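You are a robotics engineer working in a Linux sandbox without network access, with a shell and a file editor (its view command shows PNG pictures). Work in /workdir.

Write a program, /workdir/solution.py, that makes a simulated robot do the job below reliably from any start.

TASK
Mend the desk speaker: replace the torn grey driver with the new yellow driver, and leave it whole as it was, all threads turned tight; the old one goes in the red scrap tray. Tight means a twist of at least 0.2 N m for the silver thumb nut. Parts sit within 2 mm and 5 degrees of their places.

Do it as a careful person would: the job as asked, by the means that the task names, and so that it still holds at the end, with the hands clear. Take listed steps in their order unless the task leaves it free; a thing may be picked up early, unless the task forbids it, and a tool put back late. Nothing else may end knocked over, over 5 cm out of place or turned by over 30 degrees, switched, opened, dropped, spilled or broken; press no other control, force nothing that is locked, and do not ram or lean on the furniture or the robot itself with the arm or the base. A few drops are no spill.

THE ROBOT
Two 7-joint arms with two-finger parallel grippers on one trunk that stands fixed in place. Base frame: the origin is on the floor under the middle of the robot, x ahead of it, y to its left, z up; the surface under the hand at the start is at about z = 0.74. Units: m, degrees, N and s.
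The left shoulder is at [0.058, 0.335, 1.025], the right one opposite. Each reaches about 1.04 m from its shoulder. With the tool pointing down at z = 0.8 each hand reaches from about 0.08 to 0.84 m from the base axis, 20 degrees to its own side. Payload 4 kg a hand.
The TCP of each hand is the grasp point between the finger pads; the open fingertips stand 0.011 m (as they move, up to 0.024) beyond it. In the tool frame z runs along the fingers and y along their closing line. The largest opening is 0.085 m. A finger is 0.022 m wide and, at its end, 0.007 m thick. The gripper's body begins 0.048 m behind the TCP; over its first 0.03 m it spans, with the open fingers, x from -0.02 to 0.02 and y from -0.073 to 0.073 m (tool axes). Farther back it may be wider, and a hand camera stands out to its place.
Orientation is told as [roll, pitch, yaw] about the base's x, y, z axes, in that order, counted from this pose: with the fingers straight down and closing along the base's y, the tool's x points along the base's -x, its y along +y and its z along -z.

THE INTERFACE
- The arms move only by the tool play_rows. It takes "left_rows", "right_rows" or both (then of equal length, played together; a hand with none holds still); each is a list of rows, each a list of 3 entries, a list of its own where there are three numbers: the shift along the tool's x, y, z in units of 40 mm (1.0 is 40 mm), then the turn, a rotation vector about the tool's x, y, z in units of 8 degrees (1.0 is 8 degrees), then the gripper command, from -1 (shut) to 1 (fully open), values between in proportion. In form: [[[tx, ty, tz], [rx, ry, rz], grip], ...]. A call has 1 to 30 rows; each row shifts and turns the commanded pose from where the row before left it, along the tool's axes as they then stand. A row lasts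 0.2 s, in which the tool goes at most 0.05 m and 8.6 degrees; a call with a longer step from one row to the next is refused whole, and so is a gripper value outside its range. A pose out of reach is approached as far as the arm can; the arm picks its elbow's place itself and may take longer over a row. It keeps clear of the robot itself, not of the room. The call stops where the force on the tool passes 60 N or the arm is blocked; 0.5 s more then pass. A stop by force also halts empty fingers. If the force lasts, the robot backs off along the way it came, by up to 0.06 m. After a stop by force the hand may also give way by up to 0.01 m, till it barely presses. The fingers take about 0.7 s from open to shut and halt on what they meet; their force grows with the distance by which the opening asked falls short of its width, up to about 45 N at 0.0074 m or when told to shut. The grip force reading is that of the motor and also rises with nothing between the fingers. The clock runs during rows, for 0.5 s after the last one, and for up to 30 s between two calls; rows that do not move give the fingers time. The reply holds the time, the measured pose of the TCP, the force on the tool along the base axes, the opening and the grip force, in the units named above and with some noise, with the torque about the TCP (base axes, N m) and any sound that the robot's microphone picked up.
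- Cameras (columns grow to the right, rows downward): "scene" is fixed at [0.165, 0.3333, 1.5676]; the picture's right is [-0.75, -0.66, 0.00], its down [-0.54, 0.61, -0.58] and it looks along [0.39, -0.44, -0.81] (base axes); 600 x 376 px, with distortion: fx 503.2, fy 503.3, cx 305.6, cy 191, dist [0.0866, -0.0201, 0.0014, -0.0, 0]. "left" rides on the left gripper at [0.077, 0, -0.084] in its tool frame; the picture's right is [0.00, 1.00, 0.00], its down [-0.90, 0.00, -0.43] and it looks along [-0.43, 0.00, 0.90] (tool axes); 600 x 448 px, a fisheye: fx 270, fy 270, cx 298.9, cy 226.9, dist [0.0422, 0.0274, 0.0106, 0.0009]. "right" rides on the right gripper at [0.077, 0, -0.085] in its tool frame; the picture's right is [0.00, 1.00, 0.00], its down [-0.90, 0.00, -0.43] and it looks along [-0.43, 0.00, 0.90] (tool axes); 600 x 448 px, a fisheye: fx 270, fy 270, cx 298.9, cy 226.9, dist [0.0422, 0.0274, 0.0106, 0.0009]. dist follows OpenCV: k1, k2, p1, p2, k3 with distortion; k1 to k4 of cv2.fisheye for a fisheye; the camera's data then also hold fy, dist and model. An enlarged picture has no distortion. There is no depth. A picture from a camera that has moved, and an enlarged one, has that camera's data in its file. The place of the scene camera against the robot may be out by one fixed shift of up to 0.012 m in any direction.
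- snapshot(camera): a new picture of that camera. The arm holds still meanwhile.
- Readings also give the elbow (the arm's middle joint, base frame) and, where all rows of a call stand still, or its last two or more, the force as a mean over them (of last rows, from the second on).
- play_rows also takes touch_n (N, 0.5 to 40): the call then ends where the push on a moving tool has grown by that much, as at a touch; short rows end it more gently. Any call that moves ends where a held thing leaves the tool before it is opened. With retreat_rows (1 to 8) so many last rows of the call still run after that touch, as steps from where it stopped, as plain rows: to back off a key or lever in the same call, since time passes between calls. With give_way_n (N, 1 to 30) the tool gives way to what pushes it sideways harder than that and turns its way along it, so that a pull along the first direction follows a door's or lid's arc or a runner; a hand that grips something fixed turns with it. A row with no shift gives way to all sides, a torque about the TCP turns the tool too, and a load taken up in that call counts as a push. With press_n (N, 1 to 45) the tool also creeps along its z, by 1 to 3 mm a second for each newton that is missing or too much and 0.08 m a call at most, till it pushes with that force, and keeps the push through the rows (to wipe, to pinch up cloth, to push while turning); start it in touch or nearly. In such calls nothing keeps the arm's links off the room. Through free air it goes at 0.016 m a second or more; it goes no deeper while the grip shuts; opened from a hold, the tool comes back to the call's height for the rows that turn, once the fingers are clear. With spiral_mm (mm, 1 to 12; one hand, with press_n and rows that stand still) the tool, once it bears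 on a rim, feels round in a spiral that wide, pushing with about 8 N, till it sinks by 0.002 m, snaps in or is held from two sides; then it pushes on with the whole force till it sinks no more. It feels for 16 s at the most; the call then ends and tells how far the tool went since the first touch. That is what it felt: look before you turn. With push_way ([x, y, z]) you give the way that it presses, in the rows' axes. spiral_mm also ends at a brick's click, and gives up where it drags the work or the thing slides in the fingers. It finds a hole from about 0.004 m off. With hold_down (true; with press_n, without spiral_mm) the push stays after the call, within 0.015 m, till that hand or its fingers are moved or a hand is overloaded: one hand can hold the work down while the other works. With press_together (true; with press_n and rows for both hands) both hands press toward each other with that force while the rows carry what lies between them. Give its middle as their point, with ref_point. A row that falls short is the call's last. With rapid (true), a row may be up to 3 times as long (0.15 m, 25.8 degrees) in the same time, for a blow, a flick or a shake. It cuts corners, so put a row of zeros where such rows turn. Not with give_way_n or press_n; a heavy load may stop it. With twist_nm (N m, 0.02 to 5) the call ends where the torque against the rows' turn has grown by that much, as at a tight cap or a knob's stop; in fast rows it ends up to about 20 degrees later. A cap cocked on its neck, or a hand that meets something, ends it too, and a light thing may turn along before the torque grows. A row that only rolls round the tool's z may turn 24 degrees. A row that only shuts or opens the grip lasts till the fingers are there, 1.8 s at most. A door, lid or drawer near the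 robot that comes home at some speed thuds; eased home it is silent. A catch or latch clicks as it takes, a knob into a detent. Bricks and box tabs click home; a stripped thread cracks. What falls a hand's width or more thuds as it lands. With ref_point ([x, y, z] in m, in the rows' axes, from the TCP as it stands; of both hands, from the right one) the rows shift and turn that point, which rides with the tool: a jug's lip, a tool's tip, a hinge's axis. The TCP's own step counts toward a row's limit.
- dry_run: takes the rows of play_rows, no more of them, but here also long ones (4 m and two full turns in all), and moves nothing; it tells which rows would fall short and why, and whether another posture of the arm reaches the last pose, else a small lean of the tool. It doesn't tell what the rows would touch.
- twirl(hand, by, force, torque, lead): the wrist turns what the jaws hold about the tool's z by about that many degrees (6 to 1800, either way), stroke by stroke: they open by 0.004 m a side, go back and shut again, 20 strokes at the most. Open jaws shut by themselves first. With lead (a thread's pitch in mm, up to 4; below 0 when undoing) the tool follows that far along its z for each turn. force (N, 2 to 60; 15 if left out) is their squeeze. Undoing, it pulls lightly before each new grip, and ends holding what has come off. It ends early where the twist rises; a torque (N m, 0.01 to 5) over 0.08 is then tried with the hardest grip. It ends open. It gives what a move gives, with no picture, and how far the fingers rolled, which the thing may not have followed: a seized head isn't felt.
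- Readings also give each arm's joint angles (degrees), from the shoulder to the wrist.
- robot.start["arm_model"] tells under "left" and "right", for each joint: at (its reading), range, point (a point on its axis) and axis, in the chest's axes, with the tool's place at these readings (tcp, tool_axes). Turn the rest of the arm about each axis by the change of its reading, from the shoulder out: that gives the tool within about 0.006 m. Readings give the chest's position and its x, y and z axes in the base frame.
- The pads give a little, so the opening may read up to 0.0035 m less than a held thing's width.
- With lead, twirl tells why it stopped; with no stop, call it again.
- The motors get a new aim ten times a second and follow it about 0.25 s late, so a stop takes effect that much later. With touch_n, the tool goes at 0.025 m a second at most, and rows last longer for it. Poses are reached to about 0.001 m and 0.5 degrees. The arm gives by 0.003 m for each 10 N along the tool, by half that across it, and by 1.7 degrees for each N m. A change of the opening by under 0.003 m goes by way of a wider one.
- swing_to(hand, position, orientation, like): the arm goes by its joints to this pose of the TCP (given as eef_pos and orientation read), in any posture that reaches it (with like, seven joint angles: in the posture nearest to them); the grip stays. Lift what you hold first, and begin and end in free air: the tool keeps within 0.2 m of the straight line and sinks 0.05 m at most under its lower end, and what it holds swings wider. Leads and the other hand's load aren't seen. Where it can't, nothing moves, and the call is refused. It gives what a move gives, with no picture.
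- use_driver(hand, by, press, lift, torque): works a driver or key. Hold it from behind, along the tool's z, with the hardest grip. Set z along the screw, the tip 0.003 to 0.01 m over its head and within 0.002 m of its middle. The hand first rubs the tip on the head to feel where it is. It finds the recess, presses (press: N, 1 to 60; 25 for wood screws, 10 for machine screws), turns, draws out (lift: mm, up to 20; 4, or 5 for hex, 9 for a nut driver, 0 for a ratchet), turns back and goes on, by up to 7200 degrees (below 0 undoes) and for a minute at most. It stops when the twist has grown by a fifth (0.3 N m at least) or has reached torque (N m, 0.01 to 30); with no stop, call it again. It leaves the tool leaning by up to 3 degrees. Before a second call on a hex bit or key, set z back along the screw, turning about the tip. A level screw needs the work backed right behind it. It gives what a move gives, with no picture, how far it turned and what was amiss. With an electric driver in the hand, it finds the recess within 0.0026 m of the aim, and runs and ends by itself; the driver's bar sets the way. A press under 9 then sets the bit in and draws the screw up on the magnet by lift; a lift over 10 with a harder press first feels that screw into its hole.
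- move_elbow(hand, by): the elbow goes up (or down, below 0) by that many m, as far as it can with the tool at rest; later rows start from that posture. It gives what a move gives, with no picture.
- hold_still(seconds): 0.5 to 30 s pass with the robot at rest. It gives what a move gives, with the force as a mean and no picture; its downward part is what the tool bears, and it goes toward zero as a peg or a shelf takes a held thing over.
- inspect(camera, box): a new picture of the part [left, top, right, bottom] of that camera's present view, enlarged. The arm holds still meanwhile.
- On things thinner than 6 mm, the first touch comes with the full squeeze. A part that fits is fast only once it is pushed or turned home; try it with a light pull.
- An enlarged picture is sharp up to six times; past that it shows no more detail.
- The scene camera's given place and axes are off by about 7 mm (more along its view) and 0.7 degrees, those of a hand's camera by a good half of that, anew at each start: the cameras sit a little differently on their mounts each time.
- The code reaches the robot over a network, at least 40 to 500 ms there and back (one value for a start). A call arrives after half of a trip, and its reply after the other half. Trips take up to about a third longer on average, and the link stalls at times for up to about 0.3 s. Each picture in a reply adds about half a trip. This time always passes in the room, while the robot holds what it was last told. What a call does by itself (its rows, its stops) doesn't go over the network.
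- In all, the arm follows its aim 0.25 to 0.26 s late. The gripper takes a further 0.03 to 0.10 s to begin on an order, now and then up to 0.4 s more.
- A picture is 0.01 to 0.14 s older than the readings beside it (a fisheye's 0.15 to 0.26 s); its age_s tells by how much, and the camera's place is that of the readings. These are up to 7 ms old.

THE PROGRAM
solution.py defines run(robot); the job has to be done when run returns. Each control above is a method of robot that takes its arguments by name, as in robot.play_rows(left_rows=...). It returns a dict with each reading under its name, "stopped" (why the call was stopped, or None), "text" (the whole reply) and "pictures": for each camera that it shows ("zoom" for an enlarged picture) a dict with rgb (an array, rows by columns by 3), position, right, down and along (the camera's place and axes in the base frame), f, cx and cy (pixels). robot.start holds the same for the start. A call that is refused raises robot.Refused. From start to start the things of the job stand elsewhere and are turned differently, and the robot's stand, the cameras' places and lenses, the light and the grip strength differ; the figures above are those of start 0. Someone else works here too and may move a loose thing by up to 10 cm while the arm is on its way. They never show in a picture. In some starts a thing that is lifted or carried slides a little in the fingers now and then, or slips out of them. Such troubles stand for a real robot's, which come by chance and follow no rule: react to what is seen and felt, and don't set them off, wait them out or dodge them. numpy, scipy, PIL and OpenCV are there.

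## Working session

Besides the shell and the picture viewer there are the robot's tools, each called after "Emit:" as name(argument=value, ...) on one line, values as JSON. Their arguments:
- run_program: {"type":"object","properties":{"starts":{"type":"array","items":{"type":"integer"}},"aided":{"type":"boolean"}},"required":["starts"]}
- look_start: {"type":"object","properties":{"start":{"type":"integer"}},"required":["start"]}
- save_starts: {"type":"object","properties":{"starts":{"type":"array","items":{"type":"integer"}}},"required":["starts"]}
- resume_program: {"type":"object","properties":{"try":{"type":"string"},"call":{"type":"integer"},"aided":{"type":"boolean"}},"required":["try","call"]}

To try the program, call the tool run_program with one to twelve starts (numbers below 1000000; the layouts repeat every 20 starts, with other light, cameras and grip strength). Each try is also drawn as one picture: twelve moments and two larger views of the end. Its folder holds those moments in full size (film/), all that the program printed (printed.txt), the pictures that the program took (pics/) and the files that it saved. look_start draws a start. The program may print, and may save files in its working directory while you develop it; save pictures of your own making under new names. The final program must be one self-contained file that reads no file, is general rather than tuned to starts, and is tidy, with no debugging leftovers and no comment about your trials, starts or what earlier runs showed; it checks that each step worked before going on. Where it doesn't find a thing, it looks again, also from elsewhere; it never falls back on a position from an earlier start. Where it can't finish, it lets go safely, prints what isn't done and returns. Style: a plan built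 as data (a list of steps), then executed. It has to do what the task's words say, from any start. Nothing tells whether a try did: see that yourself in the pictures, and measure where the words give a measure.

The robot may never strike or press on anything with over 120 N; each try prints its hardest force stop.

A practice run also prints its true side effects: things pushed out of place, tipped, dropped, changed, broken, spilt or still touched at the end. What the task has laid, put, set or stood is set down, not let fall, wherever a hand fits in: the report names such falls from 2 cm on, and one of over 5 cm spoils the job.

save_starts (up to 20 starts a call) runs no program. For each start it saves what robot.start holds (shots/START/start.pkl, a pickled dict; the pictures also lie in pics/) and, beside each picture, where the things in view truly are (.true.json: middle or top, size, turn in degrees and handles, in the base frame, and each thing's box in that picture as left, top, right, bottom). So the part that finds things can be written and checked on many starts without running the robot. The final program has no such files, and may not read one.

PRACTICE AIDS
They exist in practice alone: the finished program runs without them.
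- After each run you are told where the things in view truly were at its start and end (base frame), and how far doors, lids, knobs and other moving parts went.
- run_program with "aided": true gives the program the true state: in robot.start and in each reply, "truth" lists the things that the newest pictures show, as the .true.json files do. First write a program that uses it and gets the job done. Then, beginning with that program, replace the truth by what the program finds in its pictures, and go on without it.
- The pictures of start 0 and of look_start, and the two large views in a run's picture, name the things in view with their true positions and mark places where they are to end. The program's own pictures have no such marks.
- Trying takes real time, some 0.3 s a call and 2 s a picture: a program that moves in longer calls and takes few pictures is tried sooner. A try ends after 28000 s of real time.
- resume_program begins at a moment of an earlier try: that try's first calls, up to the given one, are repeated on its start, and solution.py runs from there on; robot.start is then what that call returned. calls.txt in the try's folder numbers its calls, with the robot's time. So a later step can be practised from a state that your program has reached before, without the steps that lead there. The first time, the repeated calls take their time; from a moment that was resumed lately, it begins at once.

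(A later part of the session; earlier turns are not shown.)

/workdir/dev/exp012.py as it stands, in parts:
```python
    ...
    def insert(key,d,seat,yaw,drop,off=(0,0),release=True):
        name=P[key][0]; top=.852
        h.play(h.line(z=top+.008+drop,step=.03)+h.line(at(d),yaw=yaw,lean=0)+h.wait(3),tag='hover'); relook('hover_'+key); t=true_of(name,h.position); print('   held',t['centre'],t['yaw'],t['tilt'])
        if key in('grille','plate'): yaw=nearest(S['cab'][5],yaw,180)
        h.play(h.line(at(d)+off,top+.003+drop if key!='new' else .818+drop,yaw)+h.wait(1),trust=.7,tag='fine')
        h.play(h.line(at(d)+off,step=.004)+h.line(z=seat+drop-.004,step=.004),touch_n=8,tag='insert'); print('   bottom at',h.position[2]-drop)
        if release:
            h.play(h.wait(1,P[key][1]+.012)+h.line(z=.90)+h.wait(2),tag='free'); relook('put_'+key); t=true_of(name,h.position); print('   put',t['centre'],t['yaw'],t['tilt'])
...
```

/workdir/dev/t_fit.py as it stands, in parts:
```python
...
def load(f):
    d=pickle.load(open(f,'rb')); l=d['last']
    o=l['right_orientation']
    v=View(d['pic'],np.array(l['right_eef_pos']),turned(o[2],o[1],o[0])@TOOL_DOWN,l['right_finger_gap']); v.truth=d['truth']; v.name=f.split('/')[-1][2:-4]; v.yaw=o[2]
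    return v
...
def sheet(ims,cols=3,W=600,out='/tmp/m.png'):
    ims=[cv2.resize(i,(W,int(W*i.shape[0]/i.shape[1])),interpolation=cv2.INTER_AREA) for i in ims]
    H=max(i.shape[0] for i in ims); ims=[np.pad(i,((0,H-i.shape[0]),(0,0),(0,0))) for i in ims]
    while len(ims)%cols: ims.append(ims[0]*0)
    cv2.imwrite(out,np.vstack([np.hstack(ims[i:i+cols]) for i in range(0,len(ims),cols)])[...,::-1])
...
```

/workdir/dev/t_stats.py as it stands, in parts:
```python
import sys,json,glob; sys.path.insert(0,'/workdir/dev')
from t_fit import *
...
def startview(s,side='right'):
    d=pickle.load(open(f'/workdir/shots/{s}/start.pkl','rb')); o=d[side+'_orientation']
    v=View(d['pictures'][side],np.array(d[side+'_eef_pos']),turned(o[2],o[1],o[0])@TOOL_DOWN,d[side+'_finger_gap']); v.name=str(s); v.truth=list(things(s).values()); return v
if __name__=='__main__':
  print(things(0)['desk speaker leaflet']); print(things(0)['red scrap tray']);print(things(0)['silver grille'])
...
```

View /tmp/m.png

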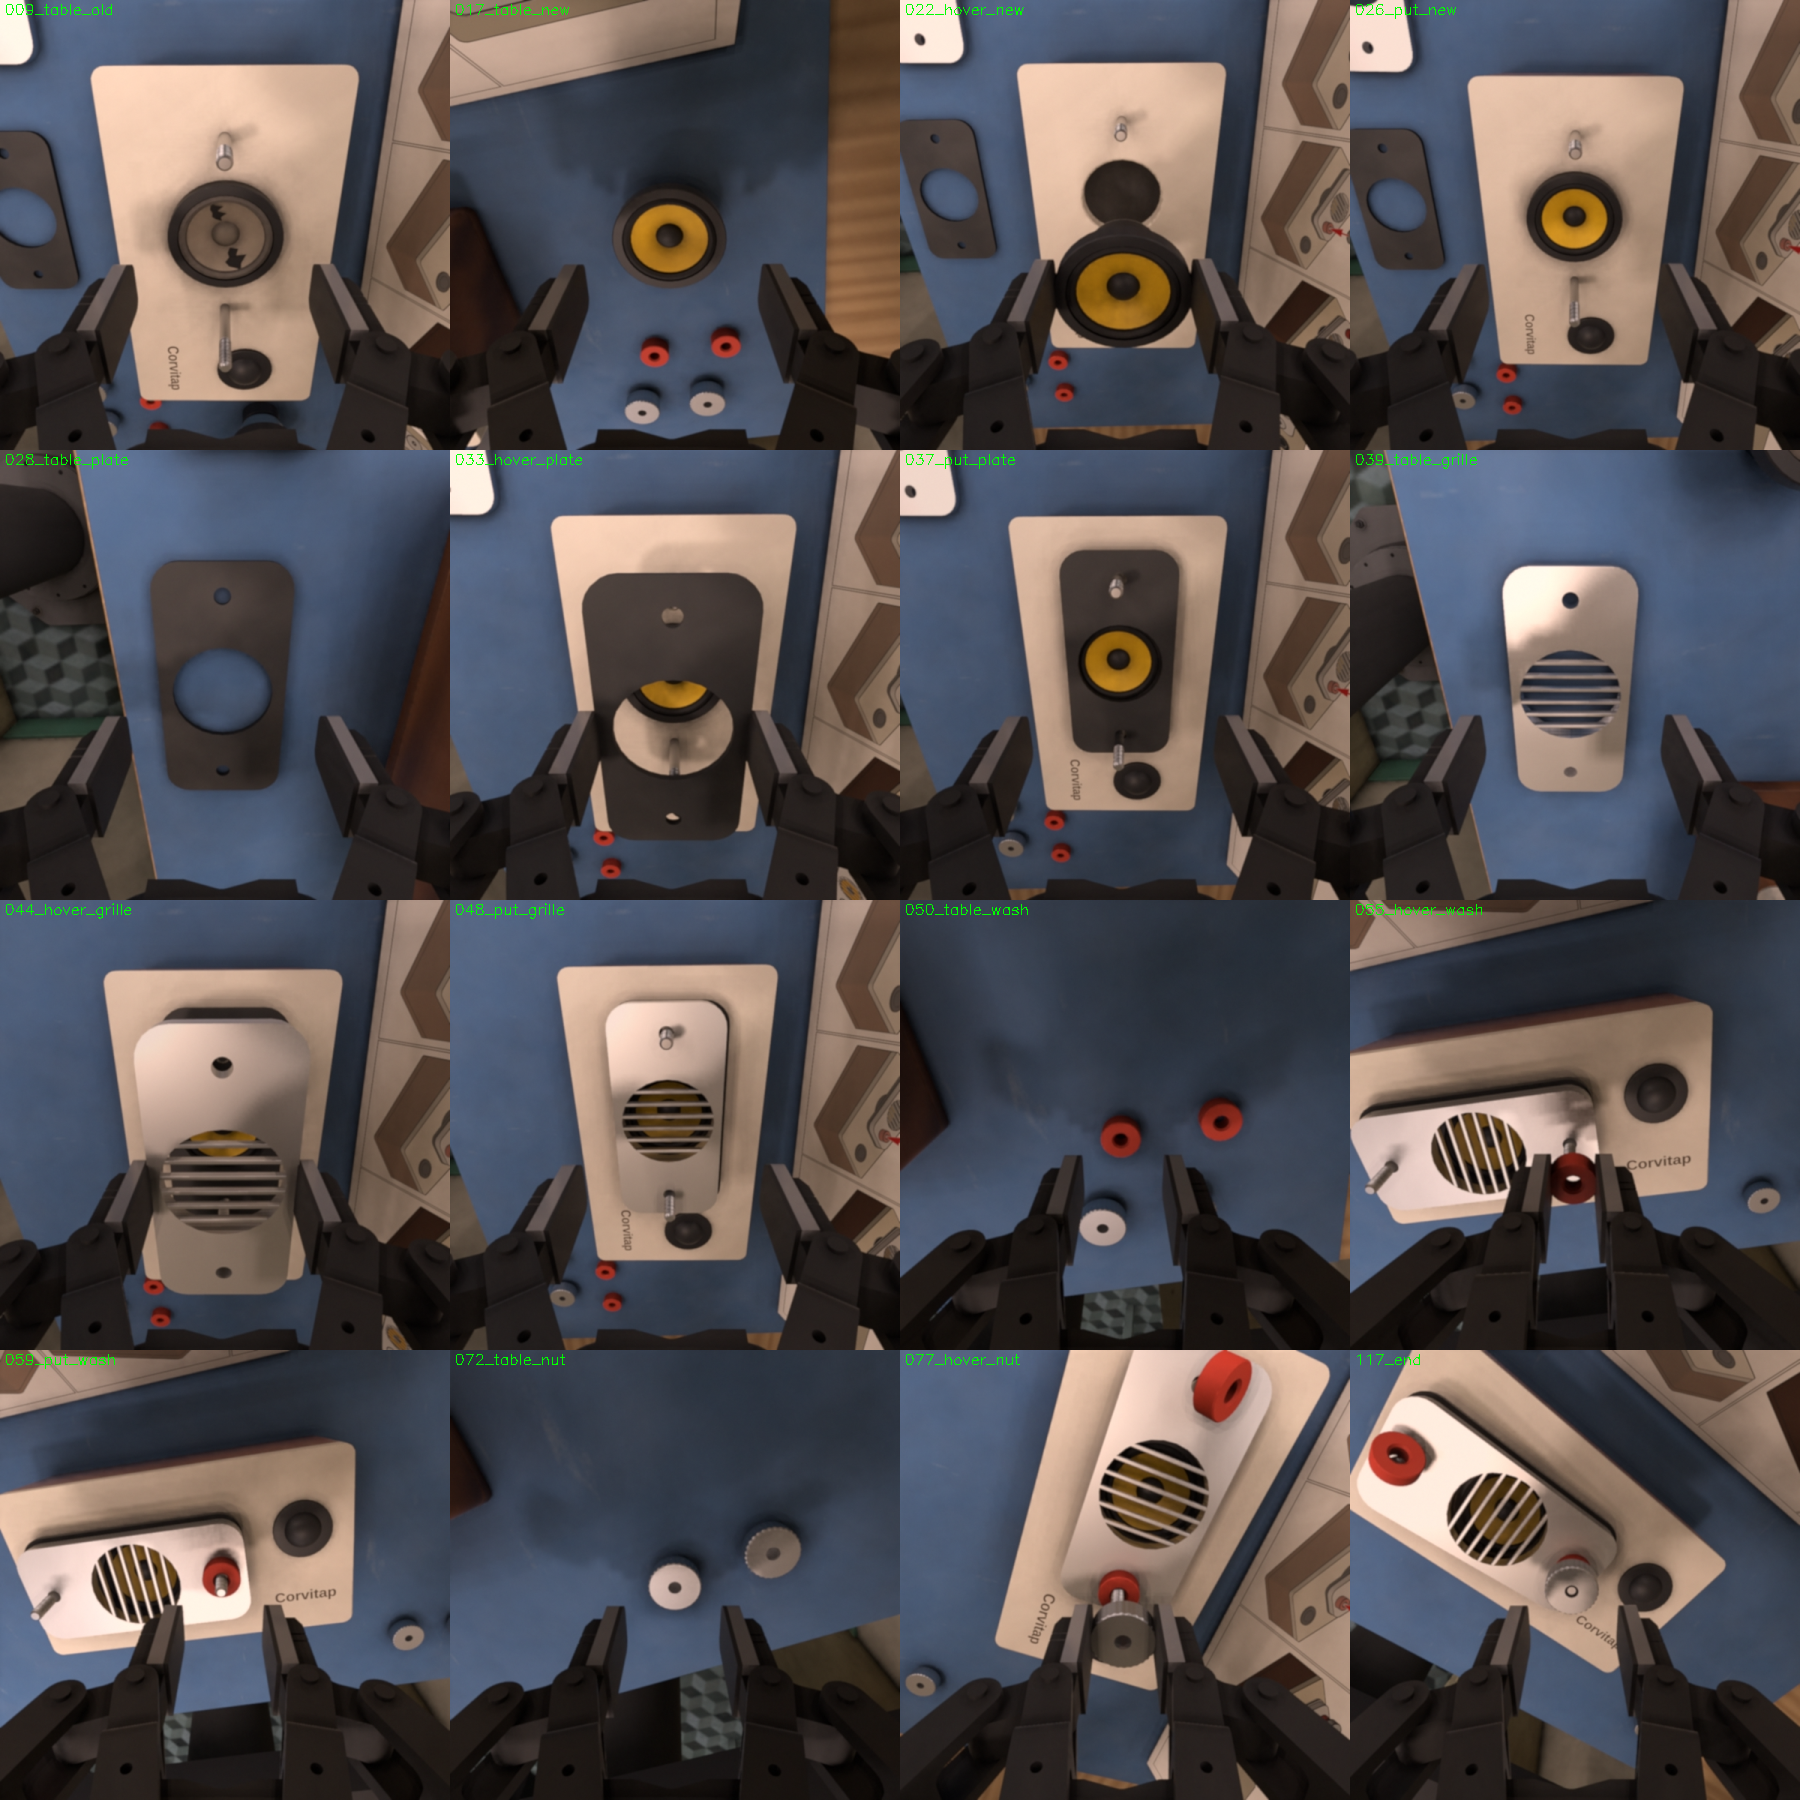

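View /tmp/m2.png

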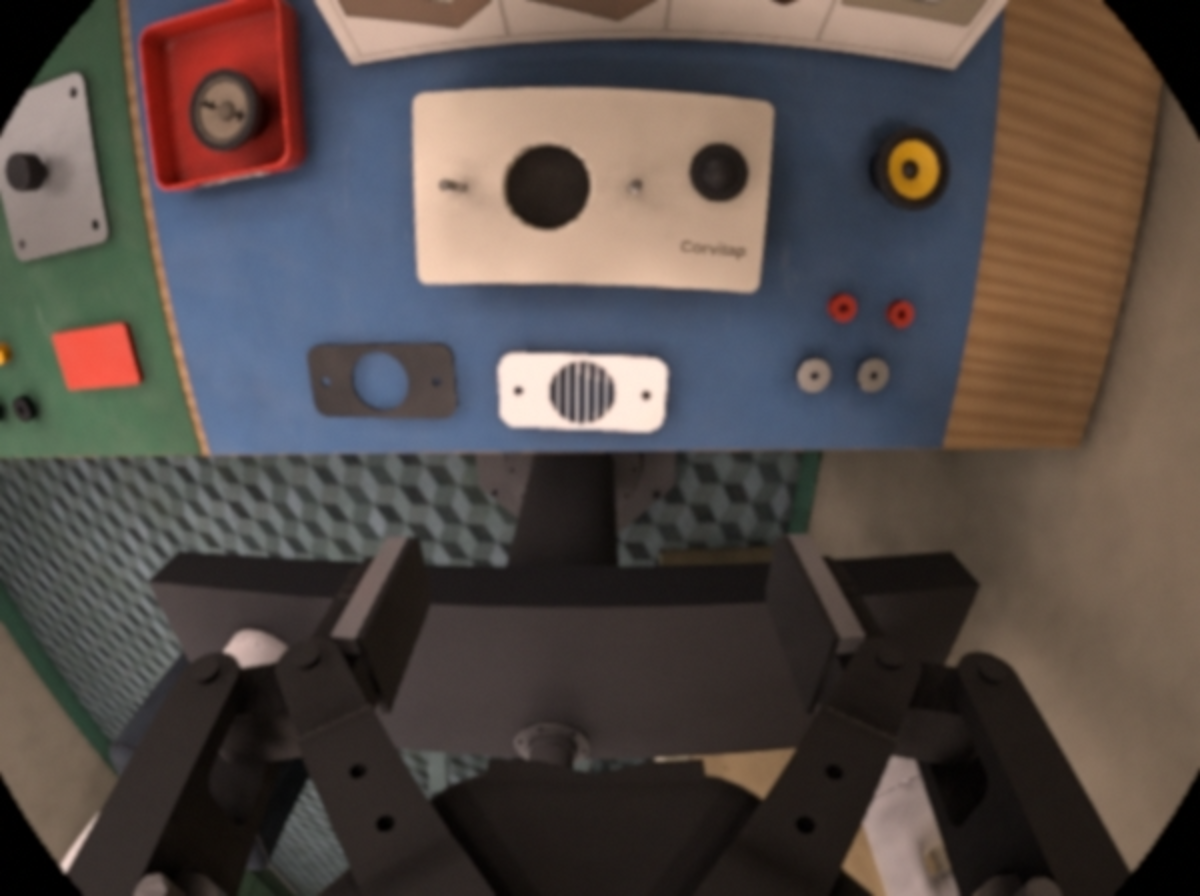

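```bash
cd /workdir; cat > dev/t_col.py <<'E'
import sys; sys.path.insert(0,'/workdir/dev')
from t_stats import *
def tints(rgb,level):
    log=np.log(rgb+3); red=log[...,0]-log[...,1]; blue=log[...,2]-log[...,1]
    mat=(blue-red>0.22)&(blue>0.05)
    grey=~mat&(abs(red)<0.3)&(blue>-0.4)
    bright=rgb[...,0]>1.9*level
    return dict(mat=mat,pale=grey&bright,dark=grey&~bright,red=red>0.65,yellow=(blue<-0.75)&(red<0.65))
COL=dict(mat=(60,90,200),pale=(255,255,255),dark=(70,70,70),red=(255,0,0),yellow=(255,255,0))
def paint(v):
    m=tints(v.rgb,1)['mat']; level=np.median(v.rgb[...,0][m]); t=tints(v.rgb,level)
    im=np.zeros(v.rgb.shape,np.uint8); im[:]=(0,120,0)
    for k in COL: im[t[k]]=COL[k]
    cv2.putText(im,'%s %.0f'%(v.name,level),(4,30),0,1,(255,0,255),2); return im
if __name__=='__main__':
    sheet([paint(startview(s))[:330] for s in list(range(20))+list(range(100,120))],5,380)
    fs=sorted(glob.glob('/workdir/runs/010_start0/z_*table*.pkl'))+sorted(glob.glob('/workdir/runs/010_start0/z_*put*.pkl'))+['/workdir/runs/007_start0/z_overview.pkl']
    sheet([paint(load(f)) for f in fs],5,300,'/tmp/m2.png')
E
python3 dev/t_col.py
```

```text
(no output)
```

View /tmp/m.png

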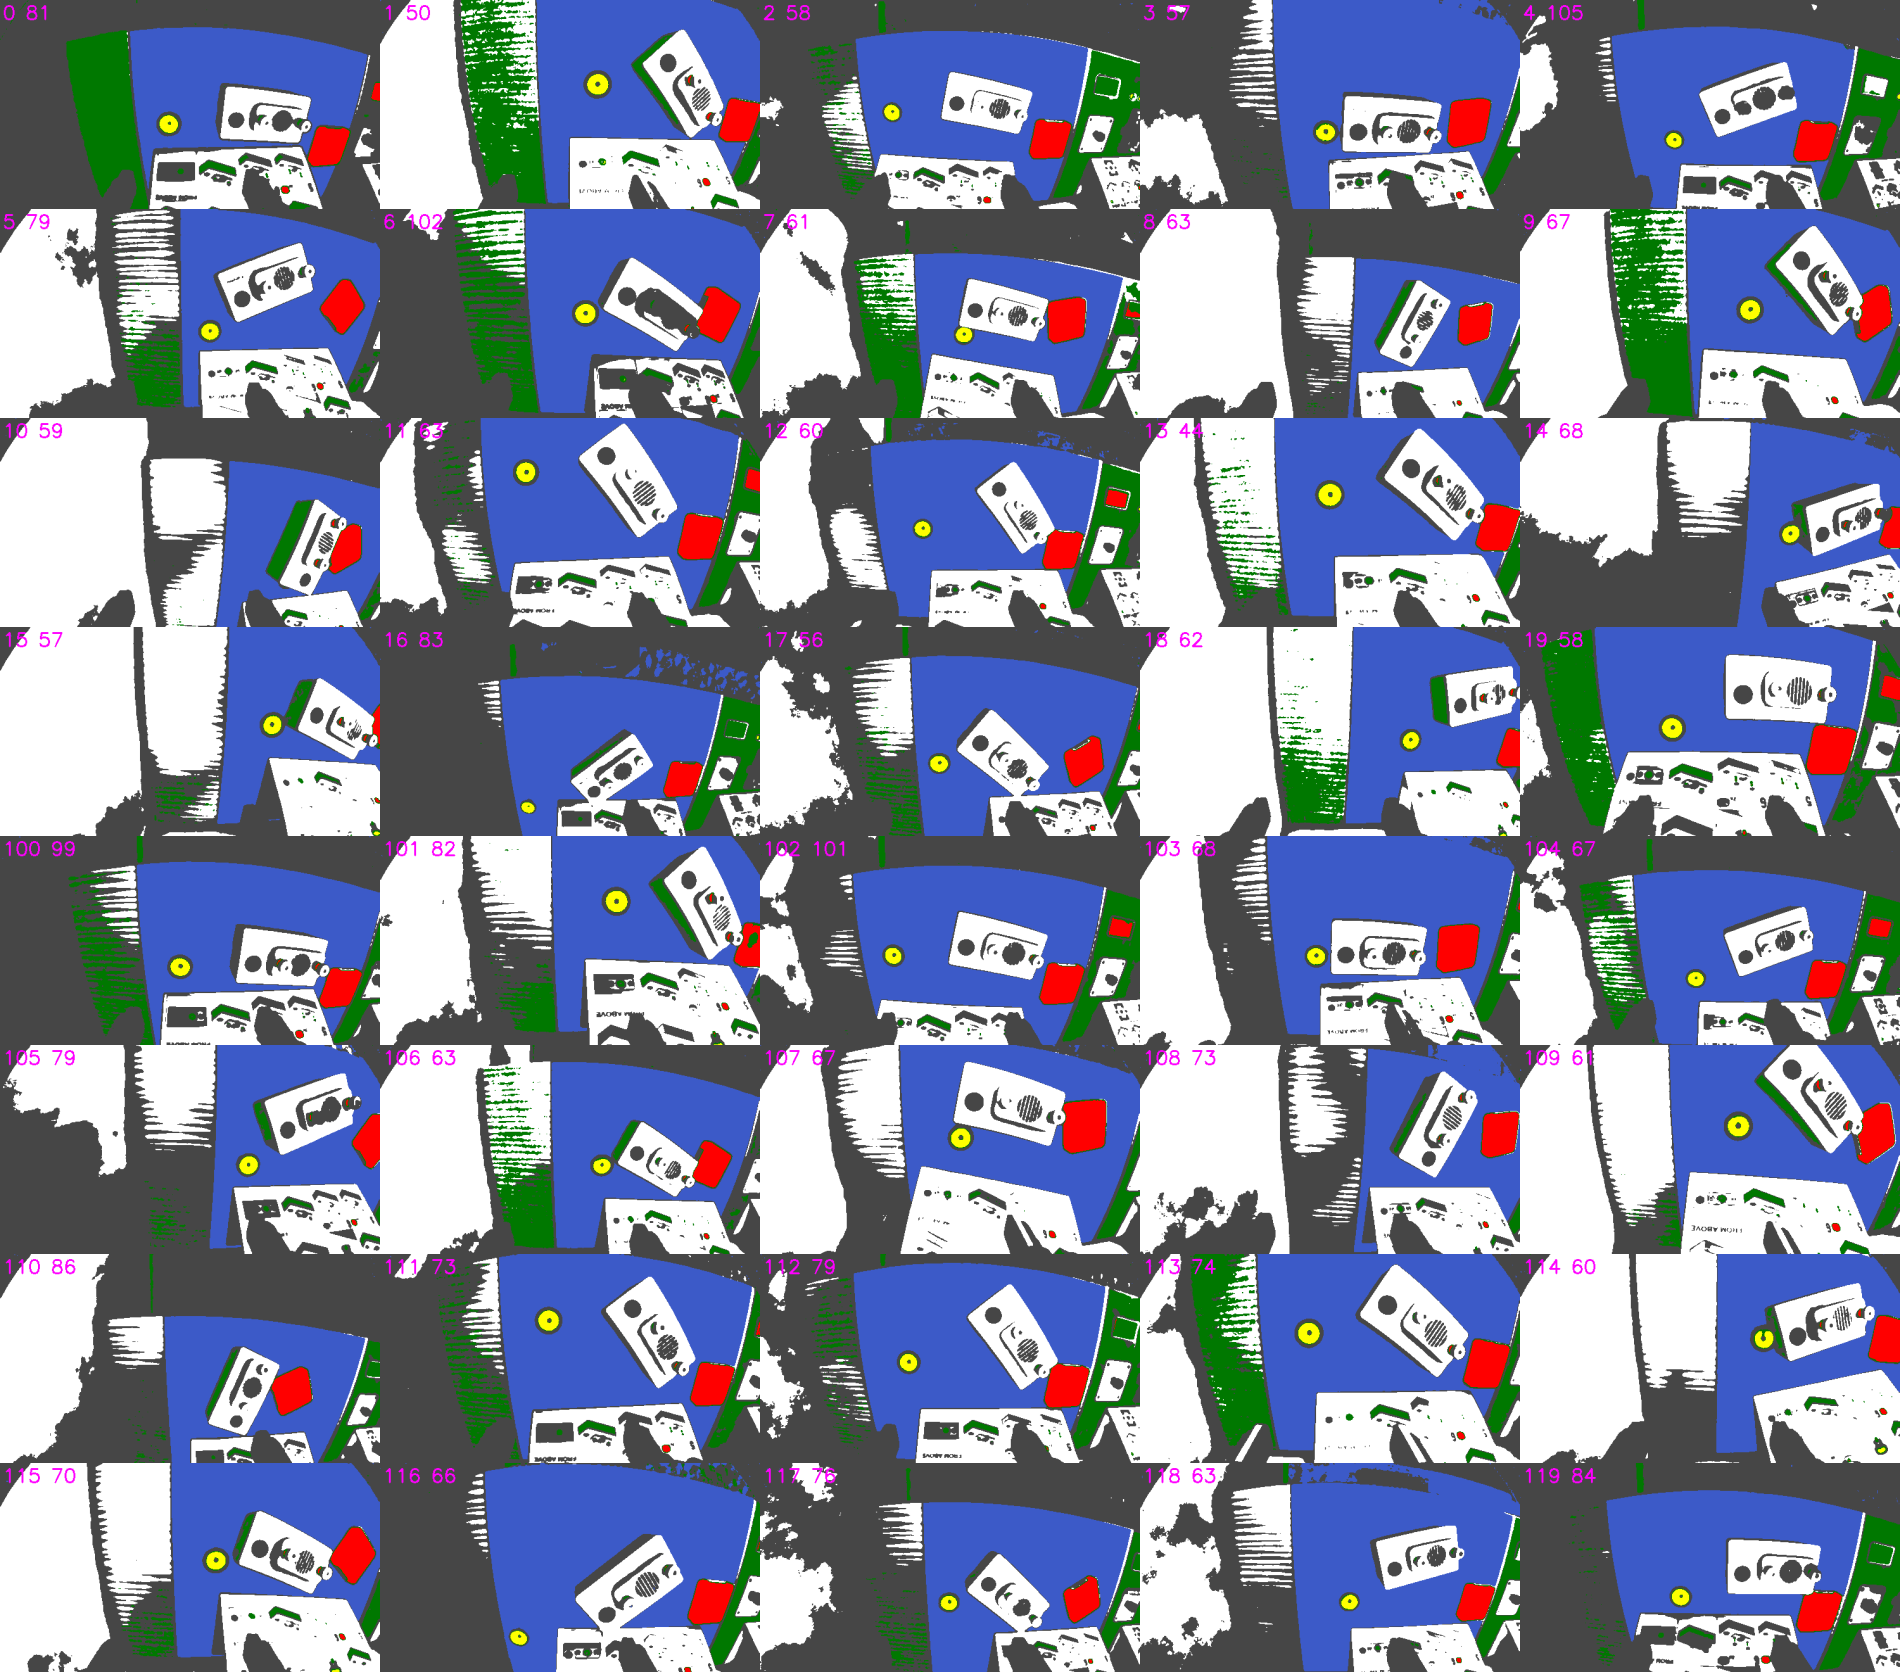

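View /tmp/m2.png

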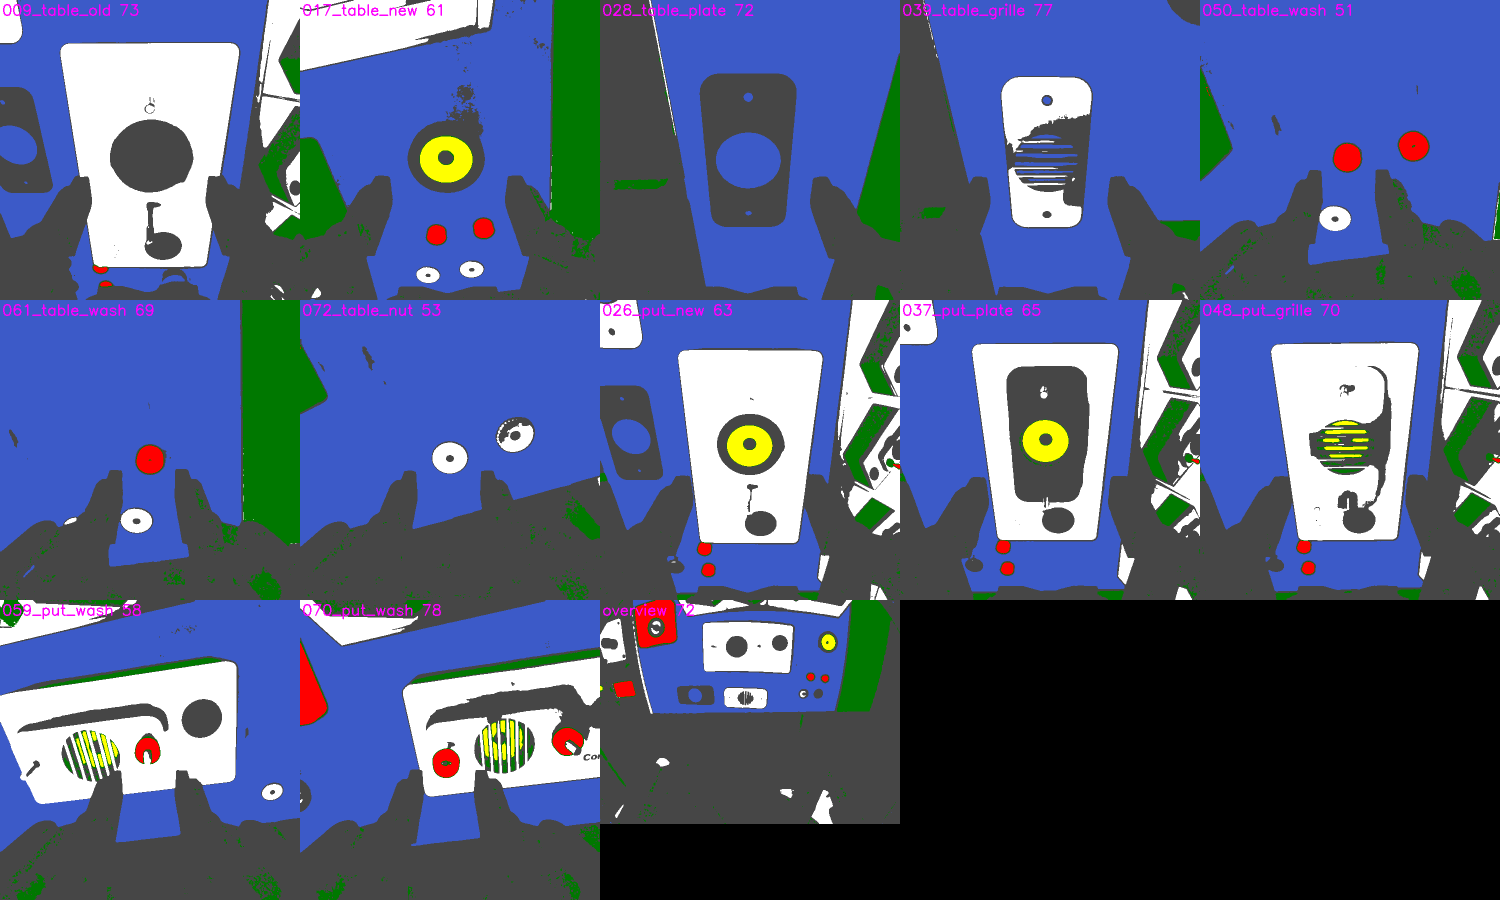

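```bash
cd /workdir; cat > dev/t_col2.py <<'E'
import sys; sys.path.insert(0,'/workdir/dev')
from t_stats import *
ims=[]
for s in (3,11,16,116,118,14,101,4):
    v=startview(s); log=np.log(v.rgb+3); red=log[...,0]-log[...,1]; blue=log[...,2]-log[...,1]
    m=(blue-red>.3); mb,mr=np.median(blue[m]),np.median(red[m]); print(s,mb,mr)
    a=np.clip((blue-red)/(mb-mr)*160,0,255).astype(np.uint8); b=np.clip((blue-mb)*500+160,0,255).astype(np.uint8)
    ims+=[v.data['rgb'][:300],cv2.applyColorMap(a,cv2.COLORMAP_TURBO)[:300,:,::-1],cv2.applyColorMap(b,cv2.COLORMAP_TURBO)[:300,:,::-1]]
sheet(ims,3,450)
E
python3 dev/t_col2.py
```

```text
3 0.32091653 -0.3355626
11 0.25496793 -0.26428223
16 0.2997651 -0.32433605
116 0.27378035 -0.382406
118 0.30778694 -0.32423925
14 0.28153992 -0.34251404
101 0.2240839 -0.24644971
4 0.26507592 -0.3164177
```

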